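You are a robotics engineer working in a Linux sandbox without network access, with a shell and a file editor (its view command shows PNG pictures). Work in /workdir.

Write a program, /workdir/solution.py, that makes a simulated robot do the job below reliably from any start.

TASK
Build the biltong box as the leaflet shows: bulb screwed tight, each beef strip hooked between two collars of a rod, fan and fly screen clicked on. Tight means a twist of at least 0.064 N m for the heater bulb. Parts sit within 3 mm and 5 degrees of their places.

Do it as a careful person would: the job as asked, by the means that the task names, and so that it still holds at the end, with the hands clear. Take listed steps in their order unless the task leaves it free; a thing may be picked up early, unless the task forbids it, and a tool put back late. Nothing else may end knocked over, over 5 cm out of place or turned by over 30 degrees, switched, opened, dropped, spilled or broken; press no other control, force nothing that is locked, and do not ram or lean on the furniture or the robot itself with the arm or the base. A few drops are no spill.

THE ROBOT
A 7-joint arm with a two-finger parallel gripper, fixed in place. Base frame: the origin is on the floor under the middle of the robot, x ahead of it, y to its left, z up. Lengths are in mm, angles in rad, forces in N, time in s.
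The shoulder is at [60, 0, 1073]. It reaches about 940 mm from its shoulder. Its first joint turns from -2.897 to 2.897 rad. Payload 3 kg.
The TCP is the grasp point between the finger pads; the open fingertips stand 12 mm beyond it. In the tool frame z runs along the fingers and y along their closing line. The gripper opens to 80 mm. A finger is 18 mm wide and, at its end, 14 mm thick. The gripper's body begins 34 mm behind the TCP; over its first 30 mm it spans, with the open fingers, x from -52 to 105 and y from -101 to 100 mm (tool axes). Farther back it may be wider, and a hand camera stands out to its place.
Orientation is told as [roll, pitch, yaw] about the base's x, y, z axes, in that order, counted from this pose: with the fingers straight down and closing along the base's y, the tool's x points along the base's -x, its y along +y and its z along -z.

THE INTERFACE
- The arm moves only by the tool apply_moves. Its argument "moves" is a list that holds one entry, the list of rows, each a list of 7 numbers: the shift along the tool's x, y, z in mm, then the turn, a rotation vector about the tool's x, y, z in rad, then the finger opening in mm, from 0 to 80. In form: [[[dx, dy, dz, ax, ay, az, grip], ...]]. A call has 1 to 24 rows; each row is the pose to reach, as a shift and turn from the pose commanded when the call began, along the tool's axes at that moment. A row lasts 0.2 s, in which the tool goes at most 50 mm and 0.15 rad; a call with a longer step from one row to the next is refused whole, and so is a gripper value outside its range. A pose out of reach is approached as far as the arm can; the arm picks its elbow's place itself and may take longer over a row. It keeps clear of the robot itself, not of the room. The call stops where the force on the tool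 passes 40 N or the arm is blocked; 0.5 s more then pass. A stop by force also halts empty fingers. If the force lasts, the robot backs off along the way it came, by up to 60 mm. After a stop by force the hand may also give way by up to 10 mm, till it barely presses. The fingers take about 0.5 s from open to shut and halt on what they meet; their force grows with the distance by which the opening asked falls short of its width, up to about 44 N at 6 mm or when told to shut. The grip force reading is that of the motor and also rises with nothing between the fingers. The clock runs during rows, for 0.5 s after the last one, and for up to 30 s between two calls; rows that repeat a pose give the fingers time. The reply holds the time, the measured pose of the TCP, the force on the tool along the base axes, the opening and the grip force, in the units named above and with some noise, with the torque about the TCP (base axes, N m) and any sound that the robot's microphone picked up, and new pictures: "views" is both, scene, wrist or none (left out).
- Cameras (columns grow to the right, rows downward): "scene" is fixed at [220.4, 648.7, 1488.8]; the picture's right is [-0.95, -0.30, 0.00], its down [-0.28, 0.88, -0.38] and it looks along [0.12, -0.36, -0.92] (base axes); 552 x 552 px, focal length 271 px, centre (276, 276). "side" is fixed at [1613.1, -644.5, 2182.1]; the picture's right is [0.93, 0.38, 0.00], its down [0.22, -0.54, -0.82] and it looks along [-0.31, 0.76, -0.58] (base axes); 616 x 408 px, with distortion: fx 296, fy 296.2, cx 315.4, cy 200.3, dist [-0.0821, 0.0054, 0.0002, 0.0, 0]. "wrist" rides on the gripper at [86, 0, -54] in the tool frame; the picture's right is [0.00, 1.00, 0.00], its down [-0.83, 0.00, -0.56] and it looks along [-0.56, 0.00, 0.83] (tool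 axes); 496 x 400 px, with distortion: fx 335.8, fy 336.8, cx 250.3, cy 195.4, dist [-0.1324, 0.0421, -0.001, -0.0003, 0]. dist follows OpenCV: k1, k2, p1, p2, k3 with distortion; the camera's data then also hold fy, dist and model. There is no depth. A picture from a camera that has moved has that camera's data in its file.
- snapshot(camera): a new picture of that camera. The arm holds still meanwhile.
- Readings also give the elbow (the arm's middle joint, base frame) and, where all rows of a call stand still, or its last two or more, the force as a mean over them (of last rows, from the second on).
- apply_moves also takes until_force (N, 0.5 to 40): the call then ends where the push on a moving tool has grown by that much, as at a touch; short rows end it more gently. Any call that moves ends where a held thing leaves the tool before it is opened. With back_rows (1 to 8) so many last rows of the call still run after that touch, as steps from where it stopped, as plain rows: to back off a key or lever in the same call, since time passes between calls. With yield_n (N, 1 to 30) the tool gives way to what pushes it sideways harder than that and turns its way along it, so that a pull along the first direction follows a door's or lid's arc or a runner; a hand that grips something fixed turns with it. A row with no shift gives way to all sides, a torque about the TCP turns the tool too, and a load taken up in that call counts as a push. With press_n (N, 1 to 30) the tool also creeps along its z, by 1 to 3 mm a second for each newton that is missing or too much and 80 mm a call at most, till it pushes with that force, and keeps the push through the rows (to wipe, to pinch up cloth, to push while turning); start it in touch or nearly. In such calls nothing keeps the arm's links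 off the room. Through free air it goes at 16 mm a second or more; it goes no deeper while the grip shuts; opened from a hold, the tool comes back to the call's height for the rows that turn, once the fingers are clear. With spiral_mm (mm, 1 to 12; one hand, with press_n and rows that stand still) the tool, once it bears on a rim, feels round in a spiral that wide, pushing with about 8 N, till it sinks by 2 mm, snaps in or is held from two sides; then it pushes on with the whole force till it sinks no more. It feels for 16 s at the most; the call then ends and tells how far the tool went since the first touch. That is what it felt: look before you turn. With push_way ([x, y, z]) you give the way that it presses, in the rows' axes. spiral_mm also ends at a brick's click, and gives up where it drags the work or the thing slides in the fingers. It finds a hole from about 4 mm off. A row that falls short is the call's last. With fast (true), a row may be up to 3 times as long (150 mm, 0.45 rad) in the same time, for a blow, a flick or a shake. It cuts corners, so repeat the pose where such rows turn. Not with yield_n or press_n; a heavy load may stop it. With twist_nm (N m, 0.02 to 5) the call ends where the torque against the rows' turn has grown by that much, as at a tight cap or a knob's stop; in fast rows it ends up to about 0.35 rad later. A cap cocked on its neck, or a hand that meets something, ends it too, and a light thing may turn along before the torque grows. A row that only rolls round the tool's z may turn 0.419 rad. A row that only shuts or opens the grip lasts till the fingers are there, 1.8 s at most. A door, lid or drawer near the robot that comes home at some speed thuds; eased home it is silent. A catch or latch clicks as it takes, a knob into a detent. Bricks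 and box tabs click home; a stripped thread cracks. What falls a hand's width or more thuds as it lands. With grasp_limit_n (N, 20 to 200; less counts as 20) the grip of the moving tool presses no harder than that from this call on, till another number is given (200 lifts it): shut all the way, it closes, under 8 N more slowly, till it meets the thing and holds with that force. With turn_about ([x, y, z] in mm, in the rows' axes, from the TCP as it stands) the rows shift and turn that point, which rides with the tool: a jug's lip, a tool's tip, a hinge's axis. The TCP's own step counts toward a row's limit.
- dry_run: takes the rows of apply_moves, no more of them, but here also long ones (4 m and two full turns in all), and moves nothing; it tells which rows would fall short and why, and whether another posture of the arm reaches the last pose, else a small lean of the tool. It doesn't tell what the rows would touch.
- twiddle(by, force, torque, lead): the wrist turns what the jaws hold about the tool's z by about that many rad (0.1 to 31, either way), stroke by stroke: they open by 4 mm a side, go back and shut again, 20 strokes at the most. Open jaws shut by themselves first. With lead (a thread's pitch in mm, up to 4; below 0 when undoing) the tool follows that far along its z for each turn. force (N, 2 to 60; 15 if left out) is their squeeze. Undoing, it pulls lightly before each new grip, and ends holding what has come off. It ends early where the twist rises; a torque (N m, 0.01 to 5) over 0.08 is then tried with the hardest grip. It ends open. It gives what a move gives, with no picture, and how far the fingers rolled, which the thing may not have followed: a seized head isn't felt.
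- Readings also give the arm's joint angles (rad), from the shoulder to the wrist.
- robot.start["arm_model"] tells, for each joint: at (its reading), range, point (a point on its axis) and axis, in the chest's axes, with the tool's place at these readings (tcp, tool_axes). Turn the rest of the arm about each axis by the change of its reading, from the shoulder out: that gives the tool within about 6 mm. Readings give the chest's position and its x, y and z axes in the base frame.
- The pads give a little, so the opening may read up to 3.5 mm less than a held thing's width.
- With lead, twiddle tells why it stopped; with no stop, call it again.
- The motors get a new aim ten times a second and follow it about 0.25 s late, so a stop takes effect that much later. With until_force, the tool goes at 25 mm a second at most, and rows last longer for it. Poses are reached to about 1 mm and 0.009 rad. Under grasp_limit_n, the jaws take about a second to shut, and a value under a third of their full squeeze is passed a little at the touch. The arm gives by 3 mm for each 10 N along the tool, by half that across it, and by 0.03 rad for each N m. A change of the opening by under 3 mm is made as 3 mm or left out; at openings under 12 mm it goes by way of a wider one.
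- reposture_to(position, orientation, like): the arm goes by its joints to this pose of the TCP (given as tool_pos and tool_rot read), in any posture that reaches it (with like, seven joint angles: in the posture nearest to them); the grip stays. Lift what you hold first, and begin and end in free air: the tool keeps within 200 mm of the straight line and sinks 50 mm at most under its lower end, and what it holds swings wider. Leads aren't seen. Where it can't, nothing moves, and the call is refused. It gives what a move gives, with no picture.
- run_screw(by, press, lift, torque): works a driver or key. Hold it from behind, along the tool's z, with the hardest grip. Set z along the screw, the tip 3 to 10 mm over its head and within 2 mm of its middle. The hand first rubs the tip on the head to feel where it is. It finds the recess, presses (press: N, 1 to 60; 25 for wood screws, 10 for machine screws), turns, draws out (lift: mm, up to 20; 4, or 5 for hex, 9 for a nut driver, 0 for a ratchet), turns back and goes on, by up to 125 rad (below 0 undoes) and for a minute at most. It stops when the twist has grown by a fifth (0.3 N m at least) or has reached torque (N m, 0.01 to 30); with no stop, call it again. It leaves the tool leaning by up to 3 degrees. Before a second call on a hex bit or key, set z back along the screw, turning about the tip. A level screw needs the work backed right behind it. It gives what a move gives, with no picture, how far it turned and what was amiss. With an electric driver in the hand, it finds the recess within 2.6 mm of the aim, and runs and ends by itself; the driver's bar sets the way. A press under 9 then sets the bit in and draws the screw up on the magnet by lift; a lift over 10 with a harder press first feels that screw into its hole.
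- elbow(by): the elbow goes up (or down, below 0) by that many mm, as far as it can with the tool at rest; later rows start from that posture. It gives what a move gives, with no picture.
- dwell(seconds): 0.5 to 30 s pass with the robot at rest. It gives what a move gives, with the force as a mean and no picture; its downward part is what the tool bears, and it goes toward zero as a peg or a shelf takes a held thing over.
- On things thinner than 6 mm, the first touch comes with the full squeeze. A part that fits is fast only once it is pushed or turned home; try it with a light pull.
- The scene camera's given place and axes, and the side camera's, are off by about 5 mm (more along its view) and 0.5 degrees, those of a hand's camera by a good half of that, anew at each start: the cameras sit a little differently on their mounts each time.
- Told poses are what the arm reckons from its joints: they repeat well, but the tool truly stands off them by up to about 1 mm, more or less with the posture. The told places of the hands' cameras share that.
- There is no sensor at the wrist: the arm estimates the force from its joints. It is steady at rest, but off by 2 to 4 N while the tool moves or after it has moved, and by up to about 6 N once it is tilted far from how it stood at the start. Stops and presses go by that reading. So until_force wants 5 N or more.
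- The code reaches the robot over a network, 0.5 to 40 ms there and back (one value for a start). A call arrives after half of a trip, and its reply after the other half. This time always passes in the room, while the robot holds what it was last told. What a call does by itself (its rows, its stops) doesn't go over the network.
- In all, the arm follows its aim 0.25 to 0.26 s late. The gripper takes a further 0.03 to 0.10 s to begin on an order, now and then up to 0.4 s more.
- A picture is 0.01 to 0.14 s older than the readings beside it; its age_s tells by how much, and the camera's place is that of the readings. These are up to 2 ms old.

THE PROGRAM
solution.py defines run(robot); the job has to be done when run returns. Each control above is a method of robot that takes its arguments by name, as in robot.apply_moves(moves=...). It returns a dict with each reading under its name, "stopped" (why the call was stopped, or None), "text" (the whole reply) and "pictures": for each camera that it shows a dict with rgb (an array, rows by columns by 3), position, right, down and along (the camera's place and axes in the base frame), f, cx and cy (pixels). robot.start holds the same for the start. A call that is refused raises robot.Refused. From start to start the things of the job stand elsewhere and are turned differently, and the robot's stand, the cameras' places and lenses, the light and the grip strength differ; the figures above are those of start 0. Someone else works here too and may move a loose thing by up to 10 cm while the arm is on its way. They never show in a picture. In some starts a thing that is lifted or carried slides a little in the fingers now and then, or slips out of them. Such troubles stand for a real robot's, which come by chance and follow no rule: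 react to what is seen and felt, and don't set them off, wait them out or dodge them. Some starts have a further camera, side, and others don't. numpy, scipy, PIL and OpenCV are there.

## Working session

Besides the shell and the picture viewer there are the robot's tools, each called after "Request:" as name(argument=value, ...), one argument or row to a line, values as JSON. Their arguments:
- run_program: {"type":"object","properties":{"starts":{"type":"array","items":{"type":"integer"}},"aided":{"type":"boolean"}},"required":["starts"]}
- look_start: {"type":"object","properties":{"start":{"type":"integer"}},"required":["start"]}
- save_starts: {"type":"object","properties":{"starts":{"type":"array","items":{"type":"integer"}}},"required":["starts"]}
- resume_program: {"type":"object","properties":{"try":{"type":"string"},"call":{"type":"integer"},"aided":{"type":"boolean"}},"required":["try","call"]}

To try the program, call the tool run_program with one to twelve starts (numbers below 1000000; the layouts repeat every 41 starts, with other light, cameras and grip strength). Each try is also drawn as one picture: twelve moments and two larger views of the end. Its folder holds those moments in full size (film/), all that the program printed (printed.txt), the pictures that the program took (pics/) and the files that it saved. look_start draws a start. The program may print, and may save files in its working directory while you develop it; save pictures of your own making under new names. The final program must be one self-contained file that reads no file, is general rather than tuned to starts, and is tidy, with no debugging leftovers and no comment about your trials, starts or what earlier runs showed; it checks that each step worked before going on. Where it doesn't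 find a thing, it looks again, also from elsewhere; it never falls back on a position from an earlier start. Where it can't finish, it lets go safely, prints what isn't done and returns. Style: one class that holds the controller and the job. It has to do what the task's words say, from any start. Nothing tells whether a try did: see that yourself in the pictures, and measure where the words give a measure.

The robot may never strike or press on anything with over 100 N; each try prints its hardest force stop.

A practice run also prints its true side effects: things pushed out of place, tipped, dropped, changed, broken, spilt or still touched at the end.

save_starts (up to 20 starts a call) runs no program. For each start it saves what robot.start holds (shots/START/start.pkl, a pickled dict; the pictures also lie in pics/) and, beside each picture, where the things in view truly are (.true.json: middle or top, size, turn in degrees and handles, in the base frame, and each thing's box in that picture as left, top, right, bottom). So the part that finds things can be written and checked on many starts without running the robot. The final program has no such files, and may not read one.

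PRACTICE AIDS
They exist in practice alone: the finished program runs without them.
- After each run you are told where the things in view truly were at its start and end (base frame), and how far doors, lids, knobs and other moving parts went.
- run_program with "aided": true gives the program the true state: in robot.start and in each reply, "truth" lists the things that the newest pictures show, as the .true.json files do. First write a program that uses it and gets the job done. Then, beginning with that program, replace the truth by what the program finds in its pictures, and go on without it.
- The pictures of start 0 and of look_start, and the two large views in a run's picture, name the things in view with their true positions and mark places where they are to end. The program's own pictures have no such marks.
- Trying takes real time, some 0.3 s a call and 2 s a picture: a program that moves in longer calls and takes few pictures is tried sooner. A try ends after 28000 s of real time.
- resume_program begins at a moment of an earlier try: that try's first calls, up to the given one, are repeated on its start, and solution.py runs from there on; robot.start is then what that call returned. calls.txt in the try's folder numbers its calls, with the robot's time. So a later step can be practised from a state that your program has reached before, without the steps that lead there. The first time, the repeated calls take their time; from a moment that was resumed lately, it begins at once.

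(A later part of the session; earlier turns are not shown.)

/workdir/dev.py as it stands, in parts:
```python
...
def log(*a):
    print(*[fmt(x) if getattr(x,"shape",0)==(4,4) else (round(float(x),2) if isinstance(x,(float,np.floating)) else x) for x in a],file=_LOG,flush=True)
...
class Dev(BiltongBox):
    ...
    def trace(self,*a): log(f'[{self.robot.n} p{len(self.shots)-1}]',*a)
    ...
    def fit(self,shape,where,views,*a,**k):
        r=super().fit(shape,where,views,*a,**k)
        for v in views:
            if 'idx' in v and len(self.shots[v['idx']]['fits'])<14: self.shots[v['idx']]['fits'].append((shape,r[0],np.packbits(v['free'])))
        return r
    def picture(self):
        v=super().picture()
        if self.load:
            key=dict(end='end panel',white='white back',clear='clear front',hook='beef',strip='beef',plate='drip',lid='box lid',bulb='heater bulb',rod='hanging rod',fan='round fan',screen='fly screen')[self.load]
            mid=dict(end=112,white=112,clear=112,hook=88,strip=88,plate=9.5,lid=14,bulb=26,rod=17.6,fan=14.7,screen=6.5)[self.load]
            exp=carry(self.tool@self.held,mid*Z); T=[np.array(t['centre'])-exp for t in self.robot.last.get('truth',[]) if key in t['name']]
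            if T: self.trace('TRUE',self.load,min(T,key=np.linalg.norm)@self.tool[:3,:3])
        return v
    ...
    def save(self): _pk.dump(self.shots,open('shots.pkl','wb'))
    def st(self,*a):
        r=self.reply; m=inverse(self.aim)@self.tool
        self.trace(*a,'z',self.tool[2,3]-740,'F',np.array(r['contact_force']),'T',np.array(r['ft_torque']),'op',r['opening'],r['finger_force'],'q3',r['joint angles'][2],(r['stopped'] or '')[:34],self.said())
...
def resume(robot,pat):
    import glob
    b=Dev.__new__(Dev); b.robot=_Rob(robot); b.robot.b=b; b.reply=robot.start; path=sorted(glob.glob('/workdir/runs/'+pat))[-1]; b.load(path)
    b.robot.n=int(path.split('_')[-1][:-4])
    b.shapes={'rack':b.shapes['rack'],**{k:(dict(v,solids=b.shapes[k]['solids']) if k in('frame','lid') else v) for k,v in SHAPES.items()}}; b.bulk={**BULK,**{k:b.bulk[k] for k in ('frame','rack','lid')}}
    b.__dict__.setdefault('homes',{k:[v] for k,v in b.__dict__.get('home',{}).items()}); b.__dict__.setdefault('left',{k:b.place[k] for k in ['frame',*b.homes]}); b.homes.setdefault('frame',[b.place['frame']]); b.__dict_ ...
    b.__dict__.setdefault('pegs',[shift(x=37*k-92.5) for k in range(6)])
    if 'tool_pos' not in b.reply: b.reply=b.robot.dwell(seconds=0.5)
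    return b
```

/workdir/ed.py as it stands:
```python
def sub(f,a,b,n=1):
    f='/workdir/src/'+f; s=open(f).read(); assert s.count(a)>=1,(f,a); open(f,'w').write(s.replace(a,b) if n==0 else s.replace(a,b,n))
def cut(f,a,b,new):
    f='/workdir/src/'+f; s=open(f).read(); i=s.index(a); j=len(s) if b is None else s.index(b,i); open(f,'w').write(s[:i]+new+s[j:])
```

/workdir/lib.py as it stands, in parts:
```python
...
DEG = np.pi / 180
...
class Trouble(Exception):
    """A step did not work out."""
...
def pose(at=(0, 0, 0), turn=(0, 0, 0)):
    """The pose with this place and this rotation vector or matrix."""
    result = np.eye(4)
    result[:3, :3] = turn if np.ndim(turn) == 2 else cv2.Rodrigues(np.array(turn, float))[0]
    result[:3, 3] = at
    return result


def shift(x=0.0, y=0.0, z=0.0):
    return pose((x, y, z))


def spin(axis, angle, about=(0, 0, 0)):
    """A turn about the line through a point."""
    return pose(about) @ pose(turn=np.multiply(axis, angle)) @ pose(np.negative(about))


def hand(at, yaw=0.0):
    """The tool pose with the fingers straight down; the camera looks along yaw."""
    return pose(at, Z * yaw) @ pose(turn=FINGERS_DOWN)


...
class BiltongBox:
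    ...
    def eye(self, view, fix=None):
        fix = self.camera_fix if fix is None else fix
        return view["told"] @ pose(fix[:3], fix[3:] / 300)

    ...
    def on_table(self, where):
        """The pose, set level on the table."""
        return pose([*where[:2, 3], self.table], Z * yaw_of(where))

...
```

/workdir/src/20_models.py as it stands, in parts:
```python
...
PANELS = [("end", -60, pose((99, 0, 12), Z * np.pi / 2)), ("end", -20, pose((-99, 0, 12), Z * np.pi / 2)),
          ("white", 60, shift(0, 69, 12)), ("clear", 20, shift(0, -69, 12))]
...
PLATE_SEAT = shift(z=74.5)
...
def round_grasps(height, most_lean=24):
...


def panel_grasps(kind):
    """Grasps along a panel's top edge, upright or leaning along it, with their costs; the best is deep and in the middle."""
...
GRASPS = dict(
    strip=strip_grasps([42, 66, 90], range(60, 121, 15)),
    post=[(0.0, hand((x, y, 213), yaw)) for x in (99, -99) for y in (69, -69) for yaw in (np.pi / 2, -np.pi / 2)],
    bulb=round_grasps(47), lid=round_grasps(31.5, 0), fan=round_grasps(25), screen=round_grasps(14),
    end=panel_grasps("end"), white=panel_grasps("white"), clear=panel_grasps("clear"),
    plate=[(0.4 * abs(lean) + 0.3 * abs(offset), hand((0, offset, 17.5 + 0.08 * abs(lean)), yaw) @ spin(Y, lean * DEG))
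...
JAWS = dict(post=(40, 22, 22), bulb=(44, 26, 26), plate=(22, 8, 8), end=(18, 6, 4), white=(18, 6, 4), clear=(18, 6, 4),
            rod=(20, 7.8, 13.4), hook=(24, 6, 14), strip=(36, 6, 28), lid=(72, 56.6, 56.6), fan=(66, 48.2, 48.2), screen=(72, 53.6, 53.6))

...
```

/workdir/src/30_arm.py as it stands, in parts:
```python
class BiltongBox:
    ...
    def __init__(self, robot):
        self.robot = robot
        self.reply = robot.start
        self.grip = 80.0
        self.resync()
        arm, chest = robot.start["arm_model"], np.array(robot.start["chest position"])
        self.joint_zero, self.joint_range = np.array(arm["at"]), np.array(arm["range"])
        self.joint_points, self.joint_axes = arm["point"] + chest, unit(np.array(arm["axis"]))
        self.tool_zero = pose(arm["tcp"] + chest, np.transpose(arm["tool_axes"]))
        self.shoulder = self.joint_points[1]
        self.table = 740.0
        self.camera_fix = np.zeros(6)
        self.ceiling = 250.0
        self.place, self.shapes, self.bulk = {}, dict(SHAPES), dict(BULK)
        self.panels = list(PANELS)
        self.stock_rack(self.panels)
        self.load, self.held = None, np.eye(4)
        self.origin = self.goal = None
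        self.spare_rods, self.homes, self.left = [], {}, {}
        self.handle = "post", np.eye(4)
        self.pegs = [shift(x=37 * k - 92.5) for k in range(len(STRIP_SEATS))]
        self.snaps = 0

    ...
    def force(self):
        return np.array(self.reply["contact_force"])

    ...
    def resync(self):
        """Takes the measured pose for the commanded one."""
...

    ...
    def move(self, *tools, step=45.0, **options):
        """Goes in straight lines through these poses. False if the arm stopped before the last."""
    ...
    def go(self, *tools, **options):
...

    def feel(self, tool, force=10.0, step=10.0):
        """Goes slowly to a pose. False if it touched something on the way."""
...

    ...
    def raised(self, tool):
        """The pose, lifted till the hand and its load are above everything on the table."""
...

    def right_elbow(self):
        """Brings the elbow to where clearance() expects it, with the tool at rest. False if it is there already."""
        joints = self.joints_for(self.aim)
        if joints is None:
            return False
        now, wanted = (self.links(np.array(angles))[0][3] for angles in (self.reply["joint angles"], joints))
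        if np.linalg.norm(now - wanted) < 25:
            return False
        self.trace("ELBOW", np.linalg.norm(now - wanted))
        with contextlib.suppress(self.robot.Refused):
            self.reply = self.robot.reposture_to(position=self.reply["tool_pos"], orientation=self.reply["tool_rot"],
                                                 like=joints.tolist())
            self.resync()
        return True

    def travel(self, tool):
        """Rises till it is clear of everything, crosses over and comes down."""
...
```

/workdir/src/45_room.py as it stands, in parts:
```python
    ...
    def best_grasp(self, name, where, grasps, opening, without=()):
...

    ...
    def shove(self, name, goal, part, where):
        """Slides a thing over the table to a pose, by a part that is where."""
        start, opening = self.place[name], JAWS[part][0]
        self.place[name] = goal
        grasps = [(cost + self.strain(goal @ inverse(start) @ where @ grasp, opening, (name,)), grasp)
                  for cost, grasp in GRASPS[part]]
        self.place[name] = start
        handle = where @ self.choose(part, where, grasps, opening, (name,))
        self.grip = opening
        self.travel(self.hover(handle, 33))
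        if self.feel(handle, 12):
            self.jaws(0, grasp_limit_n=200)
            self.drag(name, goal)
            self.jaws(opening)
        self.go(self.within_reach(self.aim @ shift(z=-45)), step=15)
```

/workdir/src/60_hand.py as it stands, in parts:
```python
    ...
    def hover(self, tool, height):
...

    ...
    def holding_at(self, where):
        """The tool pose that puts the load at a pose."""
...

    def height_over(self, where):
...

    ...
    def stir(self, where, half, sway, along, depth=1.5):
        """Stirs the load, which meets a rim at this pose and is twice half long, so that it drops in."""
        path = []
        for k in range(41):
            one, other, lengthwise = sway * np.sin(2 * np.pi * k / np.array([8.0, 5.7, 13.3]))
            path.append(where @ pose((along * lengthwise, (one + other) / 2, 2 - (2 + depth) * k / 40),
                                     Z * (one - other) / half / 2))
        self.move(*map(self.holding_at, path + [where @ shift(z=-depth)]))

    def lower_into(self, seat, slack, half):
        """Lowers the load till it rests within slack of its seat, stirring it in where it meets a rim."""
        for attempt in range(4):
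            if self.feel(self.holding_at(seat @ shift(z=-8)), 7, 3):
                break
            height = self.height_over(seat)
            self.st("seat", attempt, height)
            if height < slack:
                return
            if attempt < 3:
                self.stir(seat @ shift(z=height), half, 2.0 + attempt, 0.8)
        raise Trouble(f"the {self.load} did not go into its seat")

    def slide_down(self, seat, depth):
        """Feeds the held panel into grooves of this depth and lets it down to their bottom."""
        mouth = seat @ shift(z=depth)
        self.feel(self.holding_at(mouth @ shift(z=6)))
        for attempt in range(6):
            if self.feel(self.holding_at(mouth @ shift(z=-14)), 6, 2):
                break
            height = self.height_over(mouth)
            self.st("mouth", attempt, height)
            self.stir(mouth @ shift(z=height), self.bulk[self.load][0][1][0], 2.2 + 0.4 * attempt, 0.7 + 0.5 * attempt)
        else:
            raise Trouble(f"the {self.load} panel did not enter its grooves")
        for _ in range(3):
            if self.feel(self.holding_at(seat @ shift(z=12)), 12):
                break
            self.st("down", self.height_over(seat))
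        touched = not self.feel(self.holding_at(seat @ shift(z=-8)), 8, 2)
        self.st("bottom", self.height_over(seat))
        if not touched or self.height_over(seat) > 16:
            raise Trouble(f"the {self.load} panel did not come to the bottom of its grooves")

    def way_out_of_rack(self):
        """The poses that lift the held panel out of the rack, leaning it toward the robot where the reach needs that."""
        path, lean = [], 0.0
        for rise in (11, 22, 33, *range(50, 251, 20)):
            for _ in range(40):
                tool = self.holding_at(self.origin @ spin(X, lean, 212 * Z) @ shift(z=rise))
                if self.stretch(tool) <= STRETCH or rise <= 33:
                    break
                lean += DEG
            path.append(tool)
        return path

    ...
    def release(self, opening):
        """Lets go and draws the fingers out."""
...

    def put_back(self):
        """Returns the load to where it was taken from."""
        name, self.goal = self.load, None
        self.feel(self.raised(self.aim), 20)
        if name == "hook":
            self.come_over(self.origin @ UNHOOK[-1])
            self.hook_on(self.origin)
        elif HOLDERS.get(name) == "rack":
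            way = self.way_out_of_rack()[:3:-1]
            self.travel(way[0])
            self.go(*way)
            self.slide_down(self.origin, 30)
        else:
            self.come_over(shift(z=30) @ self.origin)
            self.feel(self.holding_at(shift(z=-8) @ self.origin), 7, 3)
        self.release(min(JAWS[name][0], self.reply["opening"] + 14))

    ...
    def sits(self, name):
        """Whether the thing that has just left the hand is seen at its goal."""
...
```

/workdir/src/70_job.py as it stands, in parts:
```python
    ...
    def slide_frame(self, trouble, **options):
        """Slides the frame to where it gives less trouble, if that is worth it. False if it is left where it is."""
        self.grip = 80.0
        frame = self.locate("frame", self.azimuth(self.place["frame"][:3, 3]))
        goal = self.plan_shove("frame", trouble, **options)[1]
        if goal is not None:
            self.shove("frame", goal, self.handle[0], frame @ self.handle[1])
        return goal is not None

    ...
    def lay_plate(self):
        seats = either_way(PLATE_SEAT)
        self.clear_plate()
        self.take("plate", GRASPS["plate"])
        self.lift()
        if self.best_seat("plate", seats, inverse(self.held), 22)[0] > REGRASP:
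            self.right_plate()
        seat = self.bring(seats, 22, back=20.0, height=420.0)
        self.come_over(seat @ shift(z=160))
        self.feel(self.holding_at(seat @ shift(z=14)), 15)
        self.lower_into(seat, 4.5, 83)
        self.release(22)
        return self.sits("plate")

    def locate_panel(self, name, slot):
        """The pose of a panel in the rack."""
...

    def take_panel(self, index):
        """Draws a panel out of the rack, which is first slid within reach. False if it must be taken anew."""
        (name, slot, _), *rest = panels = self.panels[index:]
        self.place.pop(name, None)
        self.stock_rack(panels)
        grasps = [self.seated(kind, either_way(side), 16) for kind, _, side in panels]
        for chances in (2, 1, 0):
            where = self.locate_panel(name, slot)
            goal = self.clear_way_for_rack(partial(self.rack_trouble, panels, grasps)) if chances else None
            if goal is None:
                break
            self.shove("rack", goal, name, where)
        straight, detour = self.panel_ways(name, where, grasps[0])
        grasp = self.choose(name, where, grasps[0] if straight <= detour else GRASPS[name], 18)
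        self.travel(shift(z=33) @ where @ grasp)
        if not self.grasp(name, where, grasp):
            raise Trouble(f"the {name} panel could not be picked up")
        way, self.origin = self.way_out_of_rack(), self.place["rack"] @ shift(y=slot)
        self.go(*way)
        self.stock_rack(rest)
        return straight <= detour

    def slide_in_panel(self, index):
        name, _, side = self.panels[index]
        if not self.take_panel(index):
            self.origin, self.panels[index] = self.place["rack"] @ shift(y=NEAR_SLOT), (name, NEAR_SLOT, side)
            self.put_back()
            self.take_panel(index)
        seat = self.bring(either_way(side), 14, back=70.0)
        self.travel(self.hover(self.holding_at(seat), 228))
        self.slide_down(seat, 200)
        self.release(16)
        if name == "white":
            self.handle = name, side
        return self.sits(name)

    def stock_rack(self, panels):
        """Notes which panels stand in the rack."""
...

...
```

```bash
cd /workdir && cat > /tmp/p5.py <<'EOF'
import sys; sys.path.insert(0,'/workdir')
from ed import *
# lid by the flats of its ring
sub('20_models.py','lid=round_grasps(31.5, 0), fan','fan')
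sub('20_models.py','    end=panel_grasps("end"),','    lid=[(0.0, hand(31.5 * Z, flat * DEG)) for flat in range(15, 360, 30)],\n    end=panel_grasps("end"),')
sub('20_models.py','lid=(72, 56.6, 56.6)','lid=(72, 55.7, 56.6)')
# stirring
sub('60_hand.py','2 - (2 + depth) * k / 40','1 - (1 + depth) * k / 40')
sub('60_hand.py','half, 2.0 + attempt, 0.8)','half, 2.0 + attempt, 1.6 + 0.7 * attempt)')
sub('60_hand.py','self.height_over(seat) > 16:','self.height_over(seat) > 32:')
sub('60_hand.py','''        name, self.goal = self.load, None
        self.feel(self.raised(self.aim), 20)
''','''        self.feel(self.raised(self.aim), 20)
        name, self.goal = self.load, None
''')
# handles of the frame
sub('30_arm.py','self.handle = "post", np.eye(4)','self.handles = [("post", np.eye(4))]')
sub('70_job.py','''            self.shove("frame", goal, self.handle[0], frame @ self.handle[1])
''','''            handles = [(part, frame @ seat) for part, seat in self.handles]
            usable = [h for h in handles if self.best_grasp(*h, GRASPS[h[0]], JAWS[h[0]][0], ("frame",))[0] < 40]
            self.shove("frame", goal, *(usable + handles[-1:])[0])
''')
sub('70_job.py','self.handle = name, side','self.handles = [(name, side)]')
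sub('70_job.py','''        self.release(22)
        return self.sits("plate")''','''        self.release(22)
        self.handles = [("plate", PLATE_SEAT), self.handles[-1]]
        return self.sits("plate")''')
sub('45_room.py','self.hover(handle, 33)','self.hover(handle, 135 if part == "plate" else 33)')
sub('../dev.py',"b.__dict__.setdefault('handle',('post',np.eye(4)))","b.__dict__.setdefault('handles',[('post',np.eye(4))])")
# out of the rack
sub('60_hand.py','for rise in (11, 22, 33, *range(50, 251, 20)):','for rise in (33, *range(50, 251, 20)):')
sub('60_hand.py','way = self.way_out_of_rack()[:3:-1]','way = self.way_out_of_rack()[:1:-1]')
sub('70_job.py','''        way, self.origin = self.way_out_of_rack(), self.place["rack"] @ shift(y=slot)
        self.go(*way)
        self.stock_rack(rest)
''','''        self.stock_rack(rest)
        self.ease_out(slot)
        way, self.origin = self.way_out_of_rack(), self.place["rack"] @ shift(y=slot)
        self.go(*way)
''')
sub('70_job.py','    def take_panel(self, index):','''    def ease_out(self, slot):
        """Starts the held panel out of its slot, leaning toward the rack's middle so that it cannot jam there."""
        rack, start = self.place["rack"], self.aim
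        self.origin = self.on_table(self.origin) @ spin(X, 0.015 * np.sign(slot), 12 * Z)
        self.go(*(self.holding_at(self.origin @ shift(z=rise)) for rise in (2, 4, 22)), step=6)
        views = [self.picture()]
        stayed, lifted = (self.fit(self.shapes["rack"], where, views, (5, 5, 2, 0.03 * rise / 22, 0, 0.03), 8)[1]
                          for rise in (0, 22) for where in [shift(z=rise) @ rack])
        self.trace("eased", stayed, lifted)
        if lifted > stayed + 0.1:
            self.feel(start, 12, 3)
            self.release(18)
            raise Trouble("the rack came up with the panel")

    def take_panel(self, index):''')
sub('../S',"elif w[0]=='calibrated'","elif w[0]=='eased': out.append(f'eased{w[1]}/{w[2]}')\n        elif w[0]=='ELBOW': out.append(f'E{float(w[1]):.0f}' if w[1][0]!='[' else 'E')\n        elif w[0]=='calibrated'")
sub('../S',"in('ELBOW','missed'","in('missed'")
EOF
python3 /tmp/p5.py && cat > e4.py <<'EOF'
exec(open('/workdir/full.py').read())
def run(robot):
    b=resume(robot,'046_start4/state_reach*'); b.robot.n=248
    b.place['rack']=pose([292.59,811.14,740],Z*-81.6*DEG); b.tag='x'
    try:
        where=pose([234.25,801.71,740.09],Z*-81.63*DEG)@spin(X,0.0287)
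        log(where)
        b.grip=18.0; b.resync()
        grasp=pose((0,0,203),Y*8*DEG)@hand(0*Z,0); log(grasp)
        b.travel(shift(z=33)@where@grasp); b.grasp('end',where,grasp); b.stock_rack(PANELS[1:])
        rack=b.place['rack']; start=b.aim
        b.go(*(b.holding_at(b.origin@shift(z=r)) for r in (11,22))); b.move(b.aim,b.aim,b.aim); b.st('old way')
        views=[b.picture()]
        log([b.fit(b.shapes["rack"], shift(z=rise)@rack, views, (5, 5, 2, 0.03 * rise / 22, 0, 0.03), 8)[1] for rise in (0,22)])
        b.feel(start,12,3); b.st('back'); b.release(18)
        for k in range(3):
            b.stock_rack(PANELS); where=b.locate_panel('end',-60); b.grip=18.0
            b.travel(shift(z=33)@where@grasp); b.grasp('end',where,grasp); b.stock_rack(PANELS[1:]); start=b.aim
            b.ease_out(-60); b.st('new way')
            b.feel(start,12,3); b.st('back'); b.release(18); b.place.pop('end')
    finally: b.save()
EOF
./build.sh e4.py
```

```text
(no output)
```

Request:
resume_program(
  try="runs/046_start4",
  call=248,
  aided=true,
)

```text
start 4: the program ran to its end; ended at 710 s after 77 calls; force stops 0; side effects: none; picture: runs/047_start4/film.png
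truly, at the start (base frame, mm): biltong box frame middle [447.0, 633.0, 852.0], turned 137.0 degrees; drip plate middle [644.0, 493.0, 749.0], turned 46.0 degrees; notched end panel middle [249.0, 812.0, 852.0], turned -67.0 degrees; notched end panel middle [286.0, 828.0, 852.0], turned -67.0 degrees; clear front panel middle [323.0, 843.0, 852.0], turned -67.0 degrees; white back panel middle [359.0, 859.0, 852.0], turned -67.0 degrees; hanging rod middle [305.0, 435.0, 758.0], turned -28.0 degrees; hanging rod middle [322.0, 467.0, 758.0], turned -28.0 degrees; hanging rod middle [338.0, 499.0, 758.0], turned -28.0 degrees; hooked beef strip middle [602.0, 286.0, 828.0], turned 39.0 degrees; hooked beef strip middle [631.0, 309.0, 828.0], turned 39.0 degrees; hooked beef strip middle [660.0, 332.0, 828.0], turned 39.0 degrees; hooked beef strip middle [689.0, 356.0, 828.0], turned 39.0 degrees; hooked beef strip middle [718.0, 379.0, 828.0], turned 39.0 degrees; hooked beef strip middle [746.0, 402.0, 828.0], turned 39.0 degrees; biltong box lid middle [94.0, 735.0, 754.0], turned -54.0 degrees
truly, at the end (base frame, mm): biltong box frame middle [435.0, 609.0, 852.0], turned 126.0 degrees; drip plate middle [434.0, 609.0, 823.0], turned 125.0 degrees; notched end panel middle [227.0, 798.0, 852.0], turned -82.0 degrees; notched end panel middle [266.0, 806.0, 852.0], turned -82.0 degrees; clear front panel middle [306.0, 812.0, 852.0], turned -82.0 degrees; white back panel middle [348.0, 819.0, 852.0], turned -82.0 degrees; hanging rod middle [305.0, 435.0, 758.0], turned -28.0 degrees; hanging rod middle [322.0, 467.0, 758.0], turned -28.0 degrees; hanging rod middle [338.0, 499.0, 758.0], turned -28.0 degrees; hooked beef strip middle [602.0, 286.0,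 828.0], turned 39.0 degrees; hooked beef strip middle [631.0, 309.0, 828.0], turned 39.0 degrees; hooked beef strip middle [660.0, 332.0, 828.0], turned 39.0 degrees; hooked beef strip middle [689.0, 356.0, 828.0], turned 39.0 degrees; hooked beef strip middle [718.0, 379.0, 828.0], turned 39.0 degrees; hooked beef strip middle [746.0, 402.0, 828.0], turned 39.0 degrees; biltong box lid middle [94.0, 735.0, 754.0], turned -54.0 degrees
```

```bash
cd /workdir && ls -d runs/047*; grep -v "end 0\.[0-4]" runs/047*/log.txt | cut -c1-170
```

```text
runs/047_start4
[234.25 801.71 740.09] yaw -81.63 z [-0.0284, -0.0042, 0.9996]
[  0.   0. 203.] yaw 180.00 z [-0.1392, 0.0, -0.9903]
[254 p-1] took end z 202.8 F [ 0.8 -0.4 -0.8] T [0.23 0.19 0.03] op 3.9 30.6 q3 0.48  
[256 p-1] old way z 224.5 F [-0.1 -0.2 -8.8] T [ 0.04  0.54 -0.06] op 4.6 30.7 q3 0.49  
[258 p0] TRUE end [-0.1  -5.66  0.68]
[np.float64(0.23006134969325154), np.float64(0.3074074074074074)]
[259 p0] back z 205.0 F [-3.5 -0.6 -1. ] T [ 0.11  0.05 -0.02] op 4.0 29.9 q3 0.49  
[268 p2] rack 0.42 [288.17 809.68 740.  ] yaw -81.61 z [0.0, 0.0, 1.0]
[268 p2] end 0.91 [229.81 799.88 740.  ] yaw -81.62 z [-0.0284, -0.0042, 0.9996]
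[268 p2] end 0.91 [229.85 799.89 740.02] yaw -81.62 z [-0.0286, -0.0042, 0.9996]
[270 p2] ELBOW 31.47
[275 p2] took end z 203.5 F [0.9 0.9 1.5] T [ 0.15 -0.26 -0.16] op 3.9 29.3 q3 0.07  
[278 p3] TRUE end [-0.21  0.84  0.6 ]
[278 p3] eased 0.48 0.34
[278 p3] new way z 225.2 F [-0.4  0.1 -2.3] T [ 0.34 -0.18 -0.08] op 3.9 30.5 q3 0.1  
[279 p3] back z 203.3 F [-0.4 -1.6 -0.4] T [ 0.35 -0.08  0.13] op 3.9 29.7 q3 0.09  
[286 p4] ELBOW 26.47
[290 p5] rack 0.4 [287.72 809.78 740.  ] yaw -81.67 z [0.0, 0.0, 1.0]
[290 p5] end 0.85 [229.67 799.41 740.  ] yaw -81.52 z [-0.0289, -0.0043, 0.9996]
[290 p5] end 0.84 [229.74 799.41 740.03] yaw -81.53 z [-0.0292, -0.0043, 0.9996]
[292 p5] ELBOW 29.54
[297 p5] took end z 202.4 F [ 0.4 -0.6  0.2] T [ 0.26 -0.17  0.18] op 4.0 30.0 q3 0.01  
[300 p6] TRUE end [ 0.34 -0.13  0.18]
[300 p6] eased 0.51 0.38
[300 p6] new way z 224.6 F [-1.1 -0.9 -2.7] T [ 0.09 -0.2   0.08] op 4.0 30.0 q3 0.04  
[301 p6] back z 202.9 F [ 1.3  0.7 -0.3] T [ 0.23  0.11 -0.03] op 4.0 29.9 q3 0.02  
[305 p6] ELBOW 27.9
[312 p8] rack 0.4 [287.58 809.92 740.  ] yaw -81.67 z [0.0, 0.0, 1.0]
[312 p8] end 0.82 [229.07 799.21 740.  ] yaw -81.35 z [-0.0268, -0.004, 0.9996]
[312 p8] end 0.81 [229.16 799.22 740.01] yaw -81.36 z [-0.0273, -0.004, 0.9996]
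[314 p8] ELBOW 35.55
[319 p8] took end z 203.0 F [ 1.4 -0.6  0.4] T [ 0.26 -0.03 -0.04] op 3.9 29.6 q3 0.02  
[322 p9] TRUE end [-0.59  0.4   0.06]
[322 p9] eased 0.5 0.37
[322 p9] new way z 224.2 F [ 0.4 -0.1 -1.5] T [ 0.12  0.1  -0.06] op 3.9 30.0 q3 0.05  
[323 p9] back z 203.2 F [ 0.8 -1.5 -1.1] T [ 0.16 -0.11 -0.15] op 3.9 30.5 q3 0.04  
```

```bash
cd /workdir && cat > /tmp/p6.py <<'EOF'
import sys; sys.path.insert(0,'/workdir')
from ed import *
cut('70_job.py','        rack, start = self.place["rack"], self.aim','    def take_panel','''        start, bearing = self.aim, self.force[2]
        self.origin = self.on_table(self.origin) @ spin(X, 0.015 * np.sign(slot), 12 * Z)
        self.go(*(self.holding_at(self.origin @ shift(z=rise)) for rise in (2, 4, 22)), step=6)
        self.trace("weight", self.force[2] - bearing)
        if self.force[2] < bearing - 5:
            views = [self.picture()]
            stayed, lifted = (self.fit(self.shapes["rack"], shift(z=rise) @ self.place["rack"], views,
                                       (5, 5, 2, 0.03, 0, 0.03), 8)[1] for rise in (0, 22))
            self.trace("eased", stayed, lifted)
            if lifted > stayed:
                self.feel(start, 12, 3)
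                self.release(18)
                raise Trouble("the rack came up with the panel")

''')
sub('30_arm.py','np.linalg.norm(now - wanted) < 25','np.linalg.norm(now - wanted) < 30')
sub('../S',"elif w[0]=='calibrated'","elif w[0]=='weight': out.append(f'w{float(w[1]):.0f}')\n        elif w[0]=='calibrated'")
EOF
python3 /tmp/p6.py && ./build.sh exp.py
```

```text
(no output)
```

Request:
run_program(
  starts=[4,15,18,41,42,43],
  aided=true,
)

```text
start 4: the program ran to its end; ended at 1509 s after 742 calls; force stops 0; side effects: none; picture: runs/048_start4/film.png
truly, at the start (base frame, mm): biltong box frame middle [447.0, 633.0, 852.0], turned 137.0 degrees; drip plate middle [644.0, 493.0, 749.0], turned 46.0 degrees; notched end panel middle [249.0, 812.0, 852.0], turned -67.0 degrees; notched end panel middle [286.0, 828.0, 852.0], turned -67.0 degrees; clear front panel middle [323.0, 843.0, 852.0], turned -67.0 degrees; white back panel middle [359.0, 859.0, 852.0], turned -67.0 degrees; hanging rod middle [305.0, 435.0, 758.0], turned -28.0 degrees; hanging rod middle [322.0, 467.0, 758.0], turned -28.0 degrees; hanging rod middle [338.0, 499.0, 758.0], turned -28.0 degrees; hooked beef strip middle [602.0, 286.0, 828.0], turned 39.0 degrees; hooked beef strip middle [631.0, 309.0, 828.0], turned 39.0 degrees; hooked beef strip middle [660.0, 332.0, 828.0], turned 39.0 degrees; hooked beef strip middle [689.0, 356.0, 828.0], turned 39.0 degrees; hooked beef strip middle [718.0, 379.0, 828.0], turned 39.0 degrees; hooked beef strip middle [746.0, 402.0, 828.0], turned 39.0 degrees; biltong box lid middle [94.0, 735.0, 754.0], turned -54.0 degrees
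truly, at the end (base frame, mm): biltong box frame middle [431.0, 613.0, 852.0], turned 130.0 degrees; biltong box lid middle [429.0, 614.0, 971.0], turned -50.0 degrees; small round fan middle [429.0, 614.0, 989.0], turned 50.0 degrees; teal fly screen middle [429.0, 614.0, 1000.0], turned -16.0 degrees; panel rack middle [293.0, 809.0, 761.0], turned -86.0 degrees; rod rest middle [302.0, 429.0, 750.0], turned -27.0 degrees; biltong box leaflet middle [696.0, 788.0, 873.0], turned -48.0 degrees; bulb stand middle [446.0, 334.0, 748.0], turned -70.0 degrees
DONE

start 15: the program ran to its end; ended at 1375 s after 742 calls; force stops 0; side effects: none; picture: runs/048_start15/film.png
truly, at the start (base frame, mm): biltong box frame middle [468.0, 434.0, 852.0], turned 155.0 degrees; drip plate middle [619.0, 265.0, 749.0], turned 45.0 degrees; notched end panel middle [360.0, 673.0, 852.0], turned -44.0 degrees; notched end panel middle [388.0, 702.0, 852.0], turned -44.0 degrees; clear front panel middle [416.0, 731.0, 852.0], turned -44.0 degrees; white back panel middle [443.0, 759.0, 852.0], turned -44.0 degrees; hanging rod middle [292.0, 287.0, 758.0], turned -37.0 degrees; hanging rod middle [314.0, 316.0, 758.0], turned -37.0 degrees; hanging rod middle [336.0, 345.0, 758.0], turned -37.0 degrees; hooked beef strip middle [646.0, 135.0, 828.0], turned 42.0 degrees; hooked beef strip middle [673.0, 160.0, 828.0], turned 42.0 degrees; hooked beef strip middle [701.0, 185.0, 828.0], turned 42.0 degrees; hooked beef strip middle [728.0, 209.0, 828.0], turned 42.0 degrees; hooked beef strip middle [756.0, 234.0, 828.0], turned 42.0 degrees; hooked beef strip middle [783.0, 259.0, 828.0], turned 42.0 degrees; biltong box lid middle [192.0,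 590.0, 754.0], turned -72.0 degrees
truly, at the end (base frame, mm): biltong box frame middle [476.0, 435.0, 852.0], turned 138.0 degrees; drip plate middle [476.0, 434.0, 823.0], turned 138.0 degrees; notched end panel middle [402.0, 501.0, 864.0], turned -132.0 degrees; notched end panel middle [549.0, 368.0, 864.0], turned -132.0 degrees; clear front panel middle [407.0, 697.0, 852.0], turned -63.0 degrees; white back panel middle [429.0, 382.0, 864.0], turned 138.0 degrees; hanging rod middle [451.0, 408.0, 932.0], turned -42.0 degrees; hanging rod middle [475.0, 434.0, 932.0], turned -42.0 degrees; hanging rod middle [499.0, 462.0, 932.0], turned -42.0 degrees; hooked beef strip middle [112.0, 656.0, 762.0], turned -163.0 degrees; hooked beef strip middle [673.0, 184.0, 828.0], turned 37.0 degrees; hooked beef strip middle [702.0, 206.0, 828.0], turned 37.0 degrees; hooked beef strip middle [732.0, 228.0, 828.0], turned 37.0 degrees; hooked beef strip middle [761.0, 251.0, 828.0], turned 37.0 degrees; biltong box lid middle [192.0, 590.0, 754.0], turned -72.0 degrees; small round fan middle [514.0, 69.0, 755.0], turned -124.0 degrees
strip 1: the hook slipped out of the fingers
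strip 1: the arm was held up: it fell short
strip 1: the fallen strip could not be picked up
strip 1: the fallen strip is out of reach
strip 1: the fallen strip is out of reach
GAVE UP strip0

start 18: the program ran to its end; ended at 1064 s after 438 calls; force stops 0; side effects: none; picture: runs/048_start18/film.png
truly, at the start (base frame, mm): biltong box frame middle [434.0, 557.0, 852.0], turned -130.0 degrees; drip plate middle [584.0, 423.0, 749.0], turned -127.0 degrees; notched end panel middle [323.0, 775.0, 852.0], turned -46.0 degrees; notched end panel middle [352.0, 803.0, 852.0], turned -46.0 degrees; clear front panel middle [380.0, 831.0, 852.0], turned -46.0 degrees; white back panel middle [409.0, 858.0, 852.0], turned -46.0 degrees; hanging rod middle [242.0, 404.0, 758.0], turned -37.0 degrees; hanging rod middle [264.0, 432.0, 758.0], turned -37.0 degrees; hanging rod middle [286.0, 461.0, 758.0], turned -37.0 degrees; hooked beef strip middle [584.0, 244.0, 828.0], turned 44.0 degrees; hooked beef strip middle [611.0, 269.0, 828.0], turned 44.0 degrees; hooked beef strip middle [637.0, 295.0, 828.0], turned 44.0 degrees; hooked beef strip middle [664.0, 321.0, 828.0], turned 44.0 degrees; hooked beef strip middle [690.0, 347.0, 828.0], turned 44.0 degrees; hooked beef strip middle [716.0, 373.0, 828.0], turned 44.0 degrees; biltong box lid middle [142.0, 746.0, 754.0], turned -56.0 degrees
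truly, at the end (base frame, mm): biltong box frame middle [416.0, 536.0, 852.0], turned -129.0 degrees; notched end panel middle [354.0, 459.0, 864.0], turned -39.0 degrees; notched end panel middle [345.0, 766.0, 852.0], turned -57.0 degrees; clear front panel middle [378.0, 793.0, 852.0], turned -57.0 degrees; white back panel middle [407.0, 812.0, 852.0], turned -57.0 degrees; hanging rod middle [242.0, 404.0, 758.0], turned -37.0 degrees; hanging rod middle [264.0, 432.0, 758.0], turned -37.0 degrees; hanging rod middle [286.0, 461.0, 758.0], turned -37.0 degrees; biltong box lid middle [142.0, 746.0, 754.0], turned -56.0 degrees; teal fly screen middle [457.0, 224.0, 746.0], turned -35.0 degrees; panel rack middle [359.0, 781.0, 761.0], turned -57.0 degrees; wing nut middle [212.0, 947.0, 750.0], turned 135.0 degrees; wing nut middle [255.0, 990.0, 750.0], turned 135.0 degrees; rod rest middle [263.0, 432.0, 750.0], turned -37.0 degrees
the drip plate: the plate did not go into its seat
end panel 2: the arm was held up: it fell short
end panel 2: the arm was held up: it fell short
end panel 2: the arm was held up: it fell short
end panel 2: the end panel was not found
end panel 2: the end panel was not found
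GAVE UP panel1

start 41: the program ran to its end; ended at 1230 s after 681 calls; force stops 0; side effects: none; picture: runs/048_start41/film.png
truly, at the start (base frame, mm): biltong box frame middle [539.0, 481.0, 852.0], turned -59.0 degrees; drip plate middle [641.0, 292.0, 749.0], turned 42.0 degrees; notched end panel middle [355.0, 651.0, 852.0], turned -39.0 degrees; notched end panel middle [381.0, 682.0, 852.0], turned -39.0 degrees; clear front panel middle [406.0, 713.0, 852.0], turned -39.0 degrees; white back panel middle [432.0, 744.0, 852.0], turned -39.0 degrees; hanging rod middle [382.0, 316.0, 758.0], turned -54.0 degrees; hanging rod middle [412.0, 338.0, 758.0], turned -54.0 degrees; hanging rod middle [441.0, 359.0, 758.0], turned -54.0 degrees; hooked beef strip middle [702.0, 161.0, 828.0], turned 39.0 degrees; hooked beef strip middle [731.0, 185.0, 828.0], turned 39.0 degrees; hooked beef strip middle [760.0, 208.0, 828.0], turned 39.0 degrees; hooked beef strip middle [789.0, 231.0, 828.0], turned 39.0 degrees; hooked beef strip middle [817.0, 254.0, 828.0], turned 39.0 degrees; hooked beef strip middle [846.0, 277.0, 828.0], turned 39.0 degrees; biltong box lid middle [235.0, 572.0, 754.0], turned -40.0 degrees
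truly, at the end (base frame, mm): biltong box frame middle [539.0, 481.0, 852.0], turned -59.0 degrees; drip plate middle [541.0, 483.0, 823.0], turned 121.0 degrees; notched end panel middle [590.0, 397.0, 864.0], turned -149.0 degrees; notched end panel middle [489.0, 567.0, 864.0], turned -149.0 degrees; clear front panel middle [481.0, 446.0, 864.0], turned -59.0 degrees; white back panel middle [600.0, 517.0, 864.0], turned -59.0 degrees; biltong box lid middle [539.0, 483.0, 971.0], turned -59.0 degrees; small round fan middle [539.0, 483.0, 989.0], turned 124.0 degrees; teal fly screen middle [539.0, 483.0, 1000.0], turned -13.0 degrees; biltong box leaflet middle [778.0, 604.0, 873.0], turned -54.0 degrees; rod rest middle [395.0, 326.0, 750.0], turned -50.0 degrees; panel rack middle [390.0, 680.0, 761.0], turned -44.0 degrees; bulb stand middle [490.0, 196.0, 748.0], turned -51.0 degrees
DONE

start 42: the program ran to its end; ended at 1736 s after 1046 calls; force stops 0; side effects: none; picture: runs/048_start42/film.png
truly, at the start (base frame, mm): biltong box frame middle [475.0, 541.0, 852.0], turned -44.0 degrees; drip plate middle [611.0, 327.0, 749.0], turned -109.0 degrees; notched end panel middle [322.0, 684.0, 852.0], turned -27.0 degrees; notched end panel middle [340.0, 719.0, 852.0], turned -27.0 degrees; clear front panel middle [359.0, 755.0, 852.0], turned -27.0 degrees; white back panel middle [377.0, 790.0, 852.0], turned -27.0 degrees; hanging rod middle [354.0, 350.0, 758.0], turned -30.0 degrees; hanging rod middle [371.0, 381.0, 758.0], turned -30.0 degrees; hanging rod middle [389.0, 413.0, 758.0], turned -30.0 degrees; hooked beef strip middle [659.0, 154.0, 828.0], turned 45.0 degrees; hooked beef strip middle [685.0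, 180.0, 828.0], turned 45.0 degrees; hooked beef strip middle [712.0, 206.0, 828.0], turned 45.0 degrees; hooked beef strip middle [738.0, 232.0, 828.0], turned 45.0 degrees; hooked beef strip middle [764.0, 258.0, 828.0], turned 45.0 degrees; hooked beef strip middle [791.0, 284.0, 828.0], turned 45.0 degrees; biltong box lid middle [168.0, 604.0, 754.0], turned -49.0 degrees
truly, at the end (base frame, mm): biltong box frame middle [476.0, 541.0, 852.0], turned -44.0 degrees; drip plate middle [477.0, 543.0, 823.0], turned -44.0 degrees; notched end panel middle [548.0, 473.0, 864.0], turned -134.0 degrees; notched end panel middle [406.0, 612.0, 864.0], turned -134.0 degrees; clear front panel middle [428.0, 493.0, 864.0], turned -44.0 degrees; white back panel middle [525.0, 592.0, 864.0], turned -44.0 degrees; hanging rod middle [502.0, 569.0, 932.0], turned 136.0 degrees; hanging rod middle [479.0, 542.0, 932.0], turned 136.0 degrees; hooked beef strip middle [533.0, 540.0, 895.0], turned 136.0 degrees; hooked beef strip middle [472.0, 598.0, 895.0], turned 136.0 degrees; hooked beef strip middle [508.0, 514.0, 895.0], turned 136.0 degrees; hooked beef strip middle [447.0, 573.0, 895.0], turned 136.0 degrees; hooked beef strip middle [482.0, 488.0, 895.0], turned 136.0 degrees; hooked beef strip middle [421.0, 548.0, 895.0], turned 136.0 degrees; biltong box lid middle [477.0, 543.0, 971.0], turned -44.0 degrees; small round fan middle [545.0, 83.0, 764.0], turned 24.0 degrees
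the drip plate: the plate slipped out of the fingers
strip 2: the hook slipped out of the fingers
strip 3: the hook did not catch
the fan: the fan slipped out of the fingers
the fan: the fan was not found
the fan: the fan was not found
the fan: the fan was not found
the fan: the fan was not found
GAVE UP fan

start 43: the program ran to its end; ended at 1193 s after 701 calls; force stops 0; side effects: none; picture: runs/048_start43/film.png
truly, at the start (base frame, mm): biltong box frame middle [381.0, 466.0, 852.0], turned -45.0 degrees; drip plate middle [535.0, 310.0, 749.0], turned 47.0 degrees; notched end panel middle [190.0, 677.0, 852.0], turned -56.0 degrees; notched end panel middle [223.0, 699.0, 852.0], turned -56.0 degrees; clear front panel middle [256.0, 722.0, 852.0], turned -56.0 degrees; white back panel middle [290.0, 744.0, 852.0], turned -56.0 degrees; hanging rod middle [234.0, 287.0, 758.0], turned -41.0 degrees; hanging rod middle [257.0, 315.0, 758.0], turned -41.0 degrees; hanging rod middle [281.0, 342.0, 758.0], turned -41.0 degrees; hooked beef strip middle [570.0, 156.0, 828.0], turned 40.0 degrees; hooked beef strip middle [598.0, 180.0, 828.0], turned 40.0 degrees; hooked beef strip middle [626.0, 204.0, 828.0], turned 40.0 degrees; hooked beef strip middle [655.0, 227.0, 828.0], turned 40.0 degrees; hooked beef strip middle [683.0, 251.0, 828.0], turned 40.0 degrees; hooked beef strip middle [711.0, 275.0, 828.0], turned 40.0 degrees; biltong box lid middle [67.0, 535.0, 754.0], turned 136.0 degrees
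truly, at the end (base frame, mm): biltong box frame middle [381.0, 466.0, 852.0], turned -45.0 degrees; white back panel middle [431.0, 517.0, 864.0], turned -45.0 degrees; biltong box lid middle [383.0, 468.0, 971.0], turned 135.0 degrees; small round fan middle [383.0, 468.0, 989.0], turned -22.0 degrees; teal fly screen middle [383.0, 468.0, 1000.0], turned 101.0 degrees; biltong box leaflet middle [604.0, 596.0, 873.0], turned -46.0 degrees; rod rest middle [259.0, 317.0, 750.0], turned -40.0 degrees; panel rack middle [241.0, 711.0, 761.0], turned -56.0 degrees
DONE
```

```bash
cd /workdir && ./S 048 15 | tail -2 | cut -c1-1200; ./S 048 18 | tail -5 | cut -c1-1500; ./S 048 42 | grep -n "TROUBLE" | cut -c1-900
```

```text
  rod2@388 c8 g33 seat-0.2 sits0.78(-0,-0,-1)p58
  ... c22 g22 <403 p60 NOTE row 14: the held thing left the tool heard: thud, thud> <403 p60 TROUBLE strip 1 the hook slipped out of the fingers> E38 E34 E46 FOUND5v0.84[625.61,296.86,748.47]up0.07p74 DRAW E46 E34 FOUND5v0.81[674.39,345.33,748.72]up0.07p84 g18 LAY24.19 <505 p85 TROUBLE strip 1 the arm was held up: it fell short> <508 p85 NOTE row 4: the arm was blocked the forearm leant on something, up to 118 N | hardest> <509 p85 NOTE row 3: the arm was blocked (forearm on something outside) the forearm leant on s> E31 FOUND1v0.44[513.84,333.33,954.44]up0.96p99 BY3.52 <563 p99 missed hook 0.3> <564 p99 TROUBLE strip 1 the fallen strip could not be picked up> FOUND2v0.32[515.84,333.53,809.18]up-0.99p113 FOUND2v0.28[519.01,322.97,876.93]up-0.91p113 FOUND1v0.54[644.78,185.76,756.89]up-0.01p123 DRAW E35 FOUND2v0.40[527.06,321.21,806.08]up-0.99p138 <693 p138 TROUBLE strip 1 the fallen strip is out of reach> E35 FOUND2v0.37[507.85,338.52,916.81]upp152 <740 p152 TROUBLE strip 1 the fallen strip is out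 of reach> <741 p152 GAVE UP>
  tight@158 tw0.175 tw0.035 tw0.017 sits0.82(-1,-1,-0)p25
  plate@243 c8 g32 E49 seat-1.0 g31 seat8.3 seat8.3 seat7.8 seat7.3 <205 p31 TROUBLE the drip plate the plate did not go into its seat> c19 g32 seat7.0 seat-0.1 sits0.87(-1,-1,0)p37
  reach@256 SHOVE frame 26.64[32.95, 0.9, 0.0]-0.07 c4
  panel0@295 SHOVE rack 187.57[21.0, -31.5, 0.0]-12.00 SHOVE rack 187.57[21.0, -31.5, 0.0]-12.00 c20 c5 g31 w-0 bottom0.4 sits0.58(0,0,-0)p45
  ... SHOVE rack 170.12[3.68, -3.11, 0.0]-0.77 SHOVE rack 170.12[3.68, -3.11, 0.0]-0.77 c20 SHOVE rack 169.77[3.06, -2.34, -0.04]-0.63 SHOVE rack 169.77[3.06, -2.34, -0.04]-0.63 c20 c13 g32 <333 p51 TROUBLE end panel 2 the arm was held up: it fell short> mouth5.0 bottom0.1 c15 g31 <359 p53 TROUBLE end panel 2 the arm was held up: it fell short> mouth2.7 bottom0.0 c16 g32 <385 p55 TROUBLE end panel 2 the arm was held up: it fell short> mouth3.3 bottom-0.1 <417 p61 TROUBLE end panel 2 the end panel was not found> <436 p67 TROUBLE end panel 2 the end panel was not found> <437 p67 GAVE UP>
5:  plate@197 c8 g35 <151 p21 NOTE row 4: the held thing left the tool> <151 p21 TROUBLE the drip plate the plate slipped out of the fingers> c8 g36 E37 HELD(0.04,0.93,5.01,-0.05)p24 seat-1.0 g36 seat6.0 seat-0.4 sits0.85(0,-1,-0)p28
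14:  strip1@534 E31 c22 g22 <432 p64 NOTE row 10: the held thing left the tool heard: thud> <432 p64 TROUBLE strip 2 the hook slipped out of the fingers> E43 FOUND5v0.72[649.3,276.22,799.28]upp78 BY2.75 E48 g20 HELD(0.23,0.37,14.01,-0.4)p79 hung-0.6 c22 g20 E38 HELD(0.42,0.53,0.94,2.74)p82 HELD(0.24,0.49,0.98,2.56)p83 hung-0.7 sits0.69(0,1,0)p84
15:  strip2@616 E47 c3 g20 E41 HELD(0.2,0.54,5.38,-9.42)p87 HELD(0.47,0.49,-2.83,9.73)p88 hung-5.5 <568 p88 TROUBLE strip 3 the hook did not catch> HELD(0.44,0.51,-2.06,9.61)p89 hung-4.2 E43 c3 g20 E41 hung0.1 sits0.5(-0,0,-0)p94
21:  ... c0 g35 <780 p118 NOTE row 4: the held thing left the tool heard: thud> <780 p118 TROUBLE the fan the fan slipped out of the fingers> c0 E31 <846 p138 TROUBLE the fan the fan was not found> c0 E36 E34 <914 p158 TROUBLE the fan the fan was not found> c0 E34 <980 p178 TROUBLE the fan the fan was not found> c0 <1044 p198 TROUBLE the fan the fan was not found> <1045 p198 GAVE UP>
```

```bash
cd /workdir && grep -n "^\[\(49[0-9]\|50[0-9]\|51[0-9]\) " runs/048_start15/log.txt | cut -c1-420; sed -n 500,514p runs/048_start15/calls.txt | tr '\n' ';'; ls runs/048_start15/film
```

```text
238:[492 p84] strip 5 [0.25 0.21 0.15 0.22 0.23 0.22 0.14 0.22 0.81 0.81 0.22 0.61 0.61 0.57 0.29 0.81] [674.39 345.33 748.72] [ 0.13  0.99 -0.01 -0.07  0.02  1.    0.99 -0.13  0.07]
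239:[498 p84] took strip z 16.6 F [-1.2  0.6 -0.1] T [-0.03 -0.34  0.08] op 21.1 18.1 q3 -0.3  
240:[502 p85] TRUE strip [0.95 0.05 1.85]
241:[502 p85] lid 0.83 [192.04 590.33 740.  ] yaw 107.85 z [0.0, 0.0, 1.0]
242:[502 p85] lay 24.19 [115.17 649.62 768.  ] [-0.31  0.95  0.  ]
243:[505 p85] HIT [113.7 655.8 841.9] yaw -72.23 z [0.1538, -0.4569, -0.8761] [1.527, 0.935, 0.019, 1.187, -0.183, 1.499, -0.283] [71.2, 303.0, 1193.9] [-1.  -1.9 -0.7]
244:[505 p85] TROUBLE strip 1 the arm was held up: it fell short
245:[506 p85] HIT [115.1 654.3 996.3] yaw -72.00 z [0.1571, -0.4769, -0.8648] [1.524, 0.796, 0.038, 1.033, -0.197, 1.812, -0.326] [70.1, 283.0, 1234.9] [-1.9 -1.1 -2.8]
246:[508 p85] NOTE stopped in row 4: the arm was blocked; the commanded pose is now the measured one the forearm leant on something, up to 118 N | hardest press of base, trunk or arm so far: 46 N | stops so far: 1
247:[508 p85] HIT [113.9 651.6 841.8] yaw -72.11 z [0.1551, -0.4739, -0.8668] [1.529, 0.932, 0.017, 1.192, -0.183, 1.515, -0.283] [71.0, 303.1, 1195.1] [-0.2 -0.5 -0.3]
248:[509 p85] NOTE stopped in row 3: the arm was blocked (forearm on something outside); the commanded pose is now the measured one the forearm leant on something, up to 68 N | hardest press of base, trunk or arm so far: 66 N | stops so far: 2
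249:[509 p85] HIT [111.9 658.1 840.2] yaw -72.28 z [0.1484, -0.4513, -0.88] [1.525, 0.941, 0.024, 1.182, -0.18, 1.494, -0.279] [72.2, 303.9, 1193.1] [-0.8 -1.3 -0.6]
250:[510 p85] HIT [112.4 658.  840.1] yaw -72.28 z [0.1473, -0.4544, -0.8785] [1.524, 0.939, 0.024, 1.182, -0.18, 1.496, -0.279] [72.2, 303.9, 1193.1] [-1.6 -1.3 -0.7]
251:[511 p85] HIT [105.4 678.1 878.9] yaw -72.23 z [0.1472, -0.4526, -0.8795] [1.536, 0.984, 0.031, 1.0, -0.178, 1.632, -0.291] [68.0, 309.0, 1179.1] [-2.3 -2.2 -1.7]
252:[516 p86] hook 0.05 [647.58 136.51 740.  ] yaw 41.91 z [0.0011, 0.0036, 1.0]
253:[516 p86] hook 0.08 [645.63 134.76 740.  ] yaw -138.15 z [-0.002, 0.0015, 1.0]
254:[517 p86] ELBOW 30.92
500 994.9 s apply_moves;501 995.9 s apply_moves;502 995.9 s snapshot;503 997.2 s apply_moves;504 999.7 s apply_moves;505 1001.1 s apply_moves;506 1008.2 s apply_moves;507 1009.2 s apply_moves;508 1010.7 s apply_moves;509 1012.2 s apply_moves;510 1013.3 s apply_moves;511 1014.6 s apply_moves;512 1020.0 s apply_moves;513 1025.1 s apply_moves;514 1025.8 s apply_moves;00_0s.png
01_39s.png
02_86s.png
03_141s.png
04_211s.png
05_302s.png
06_462s.png
07_643s.png
08_842s.png
09_1039s.png
10_1219s.png
11_1375s.png
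```

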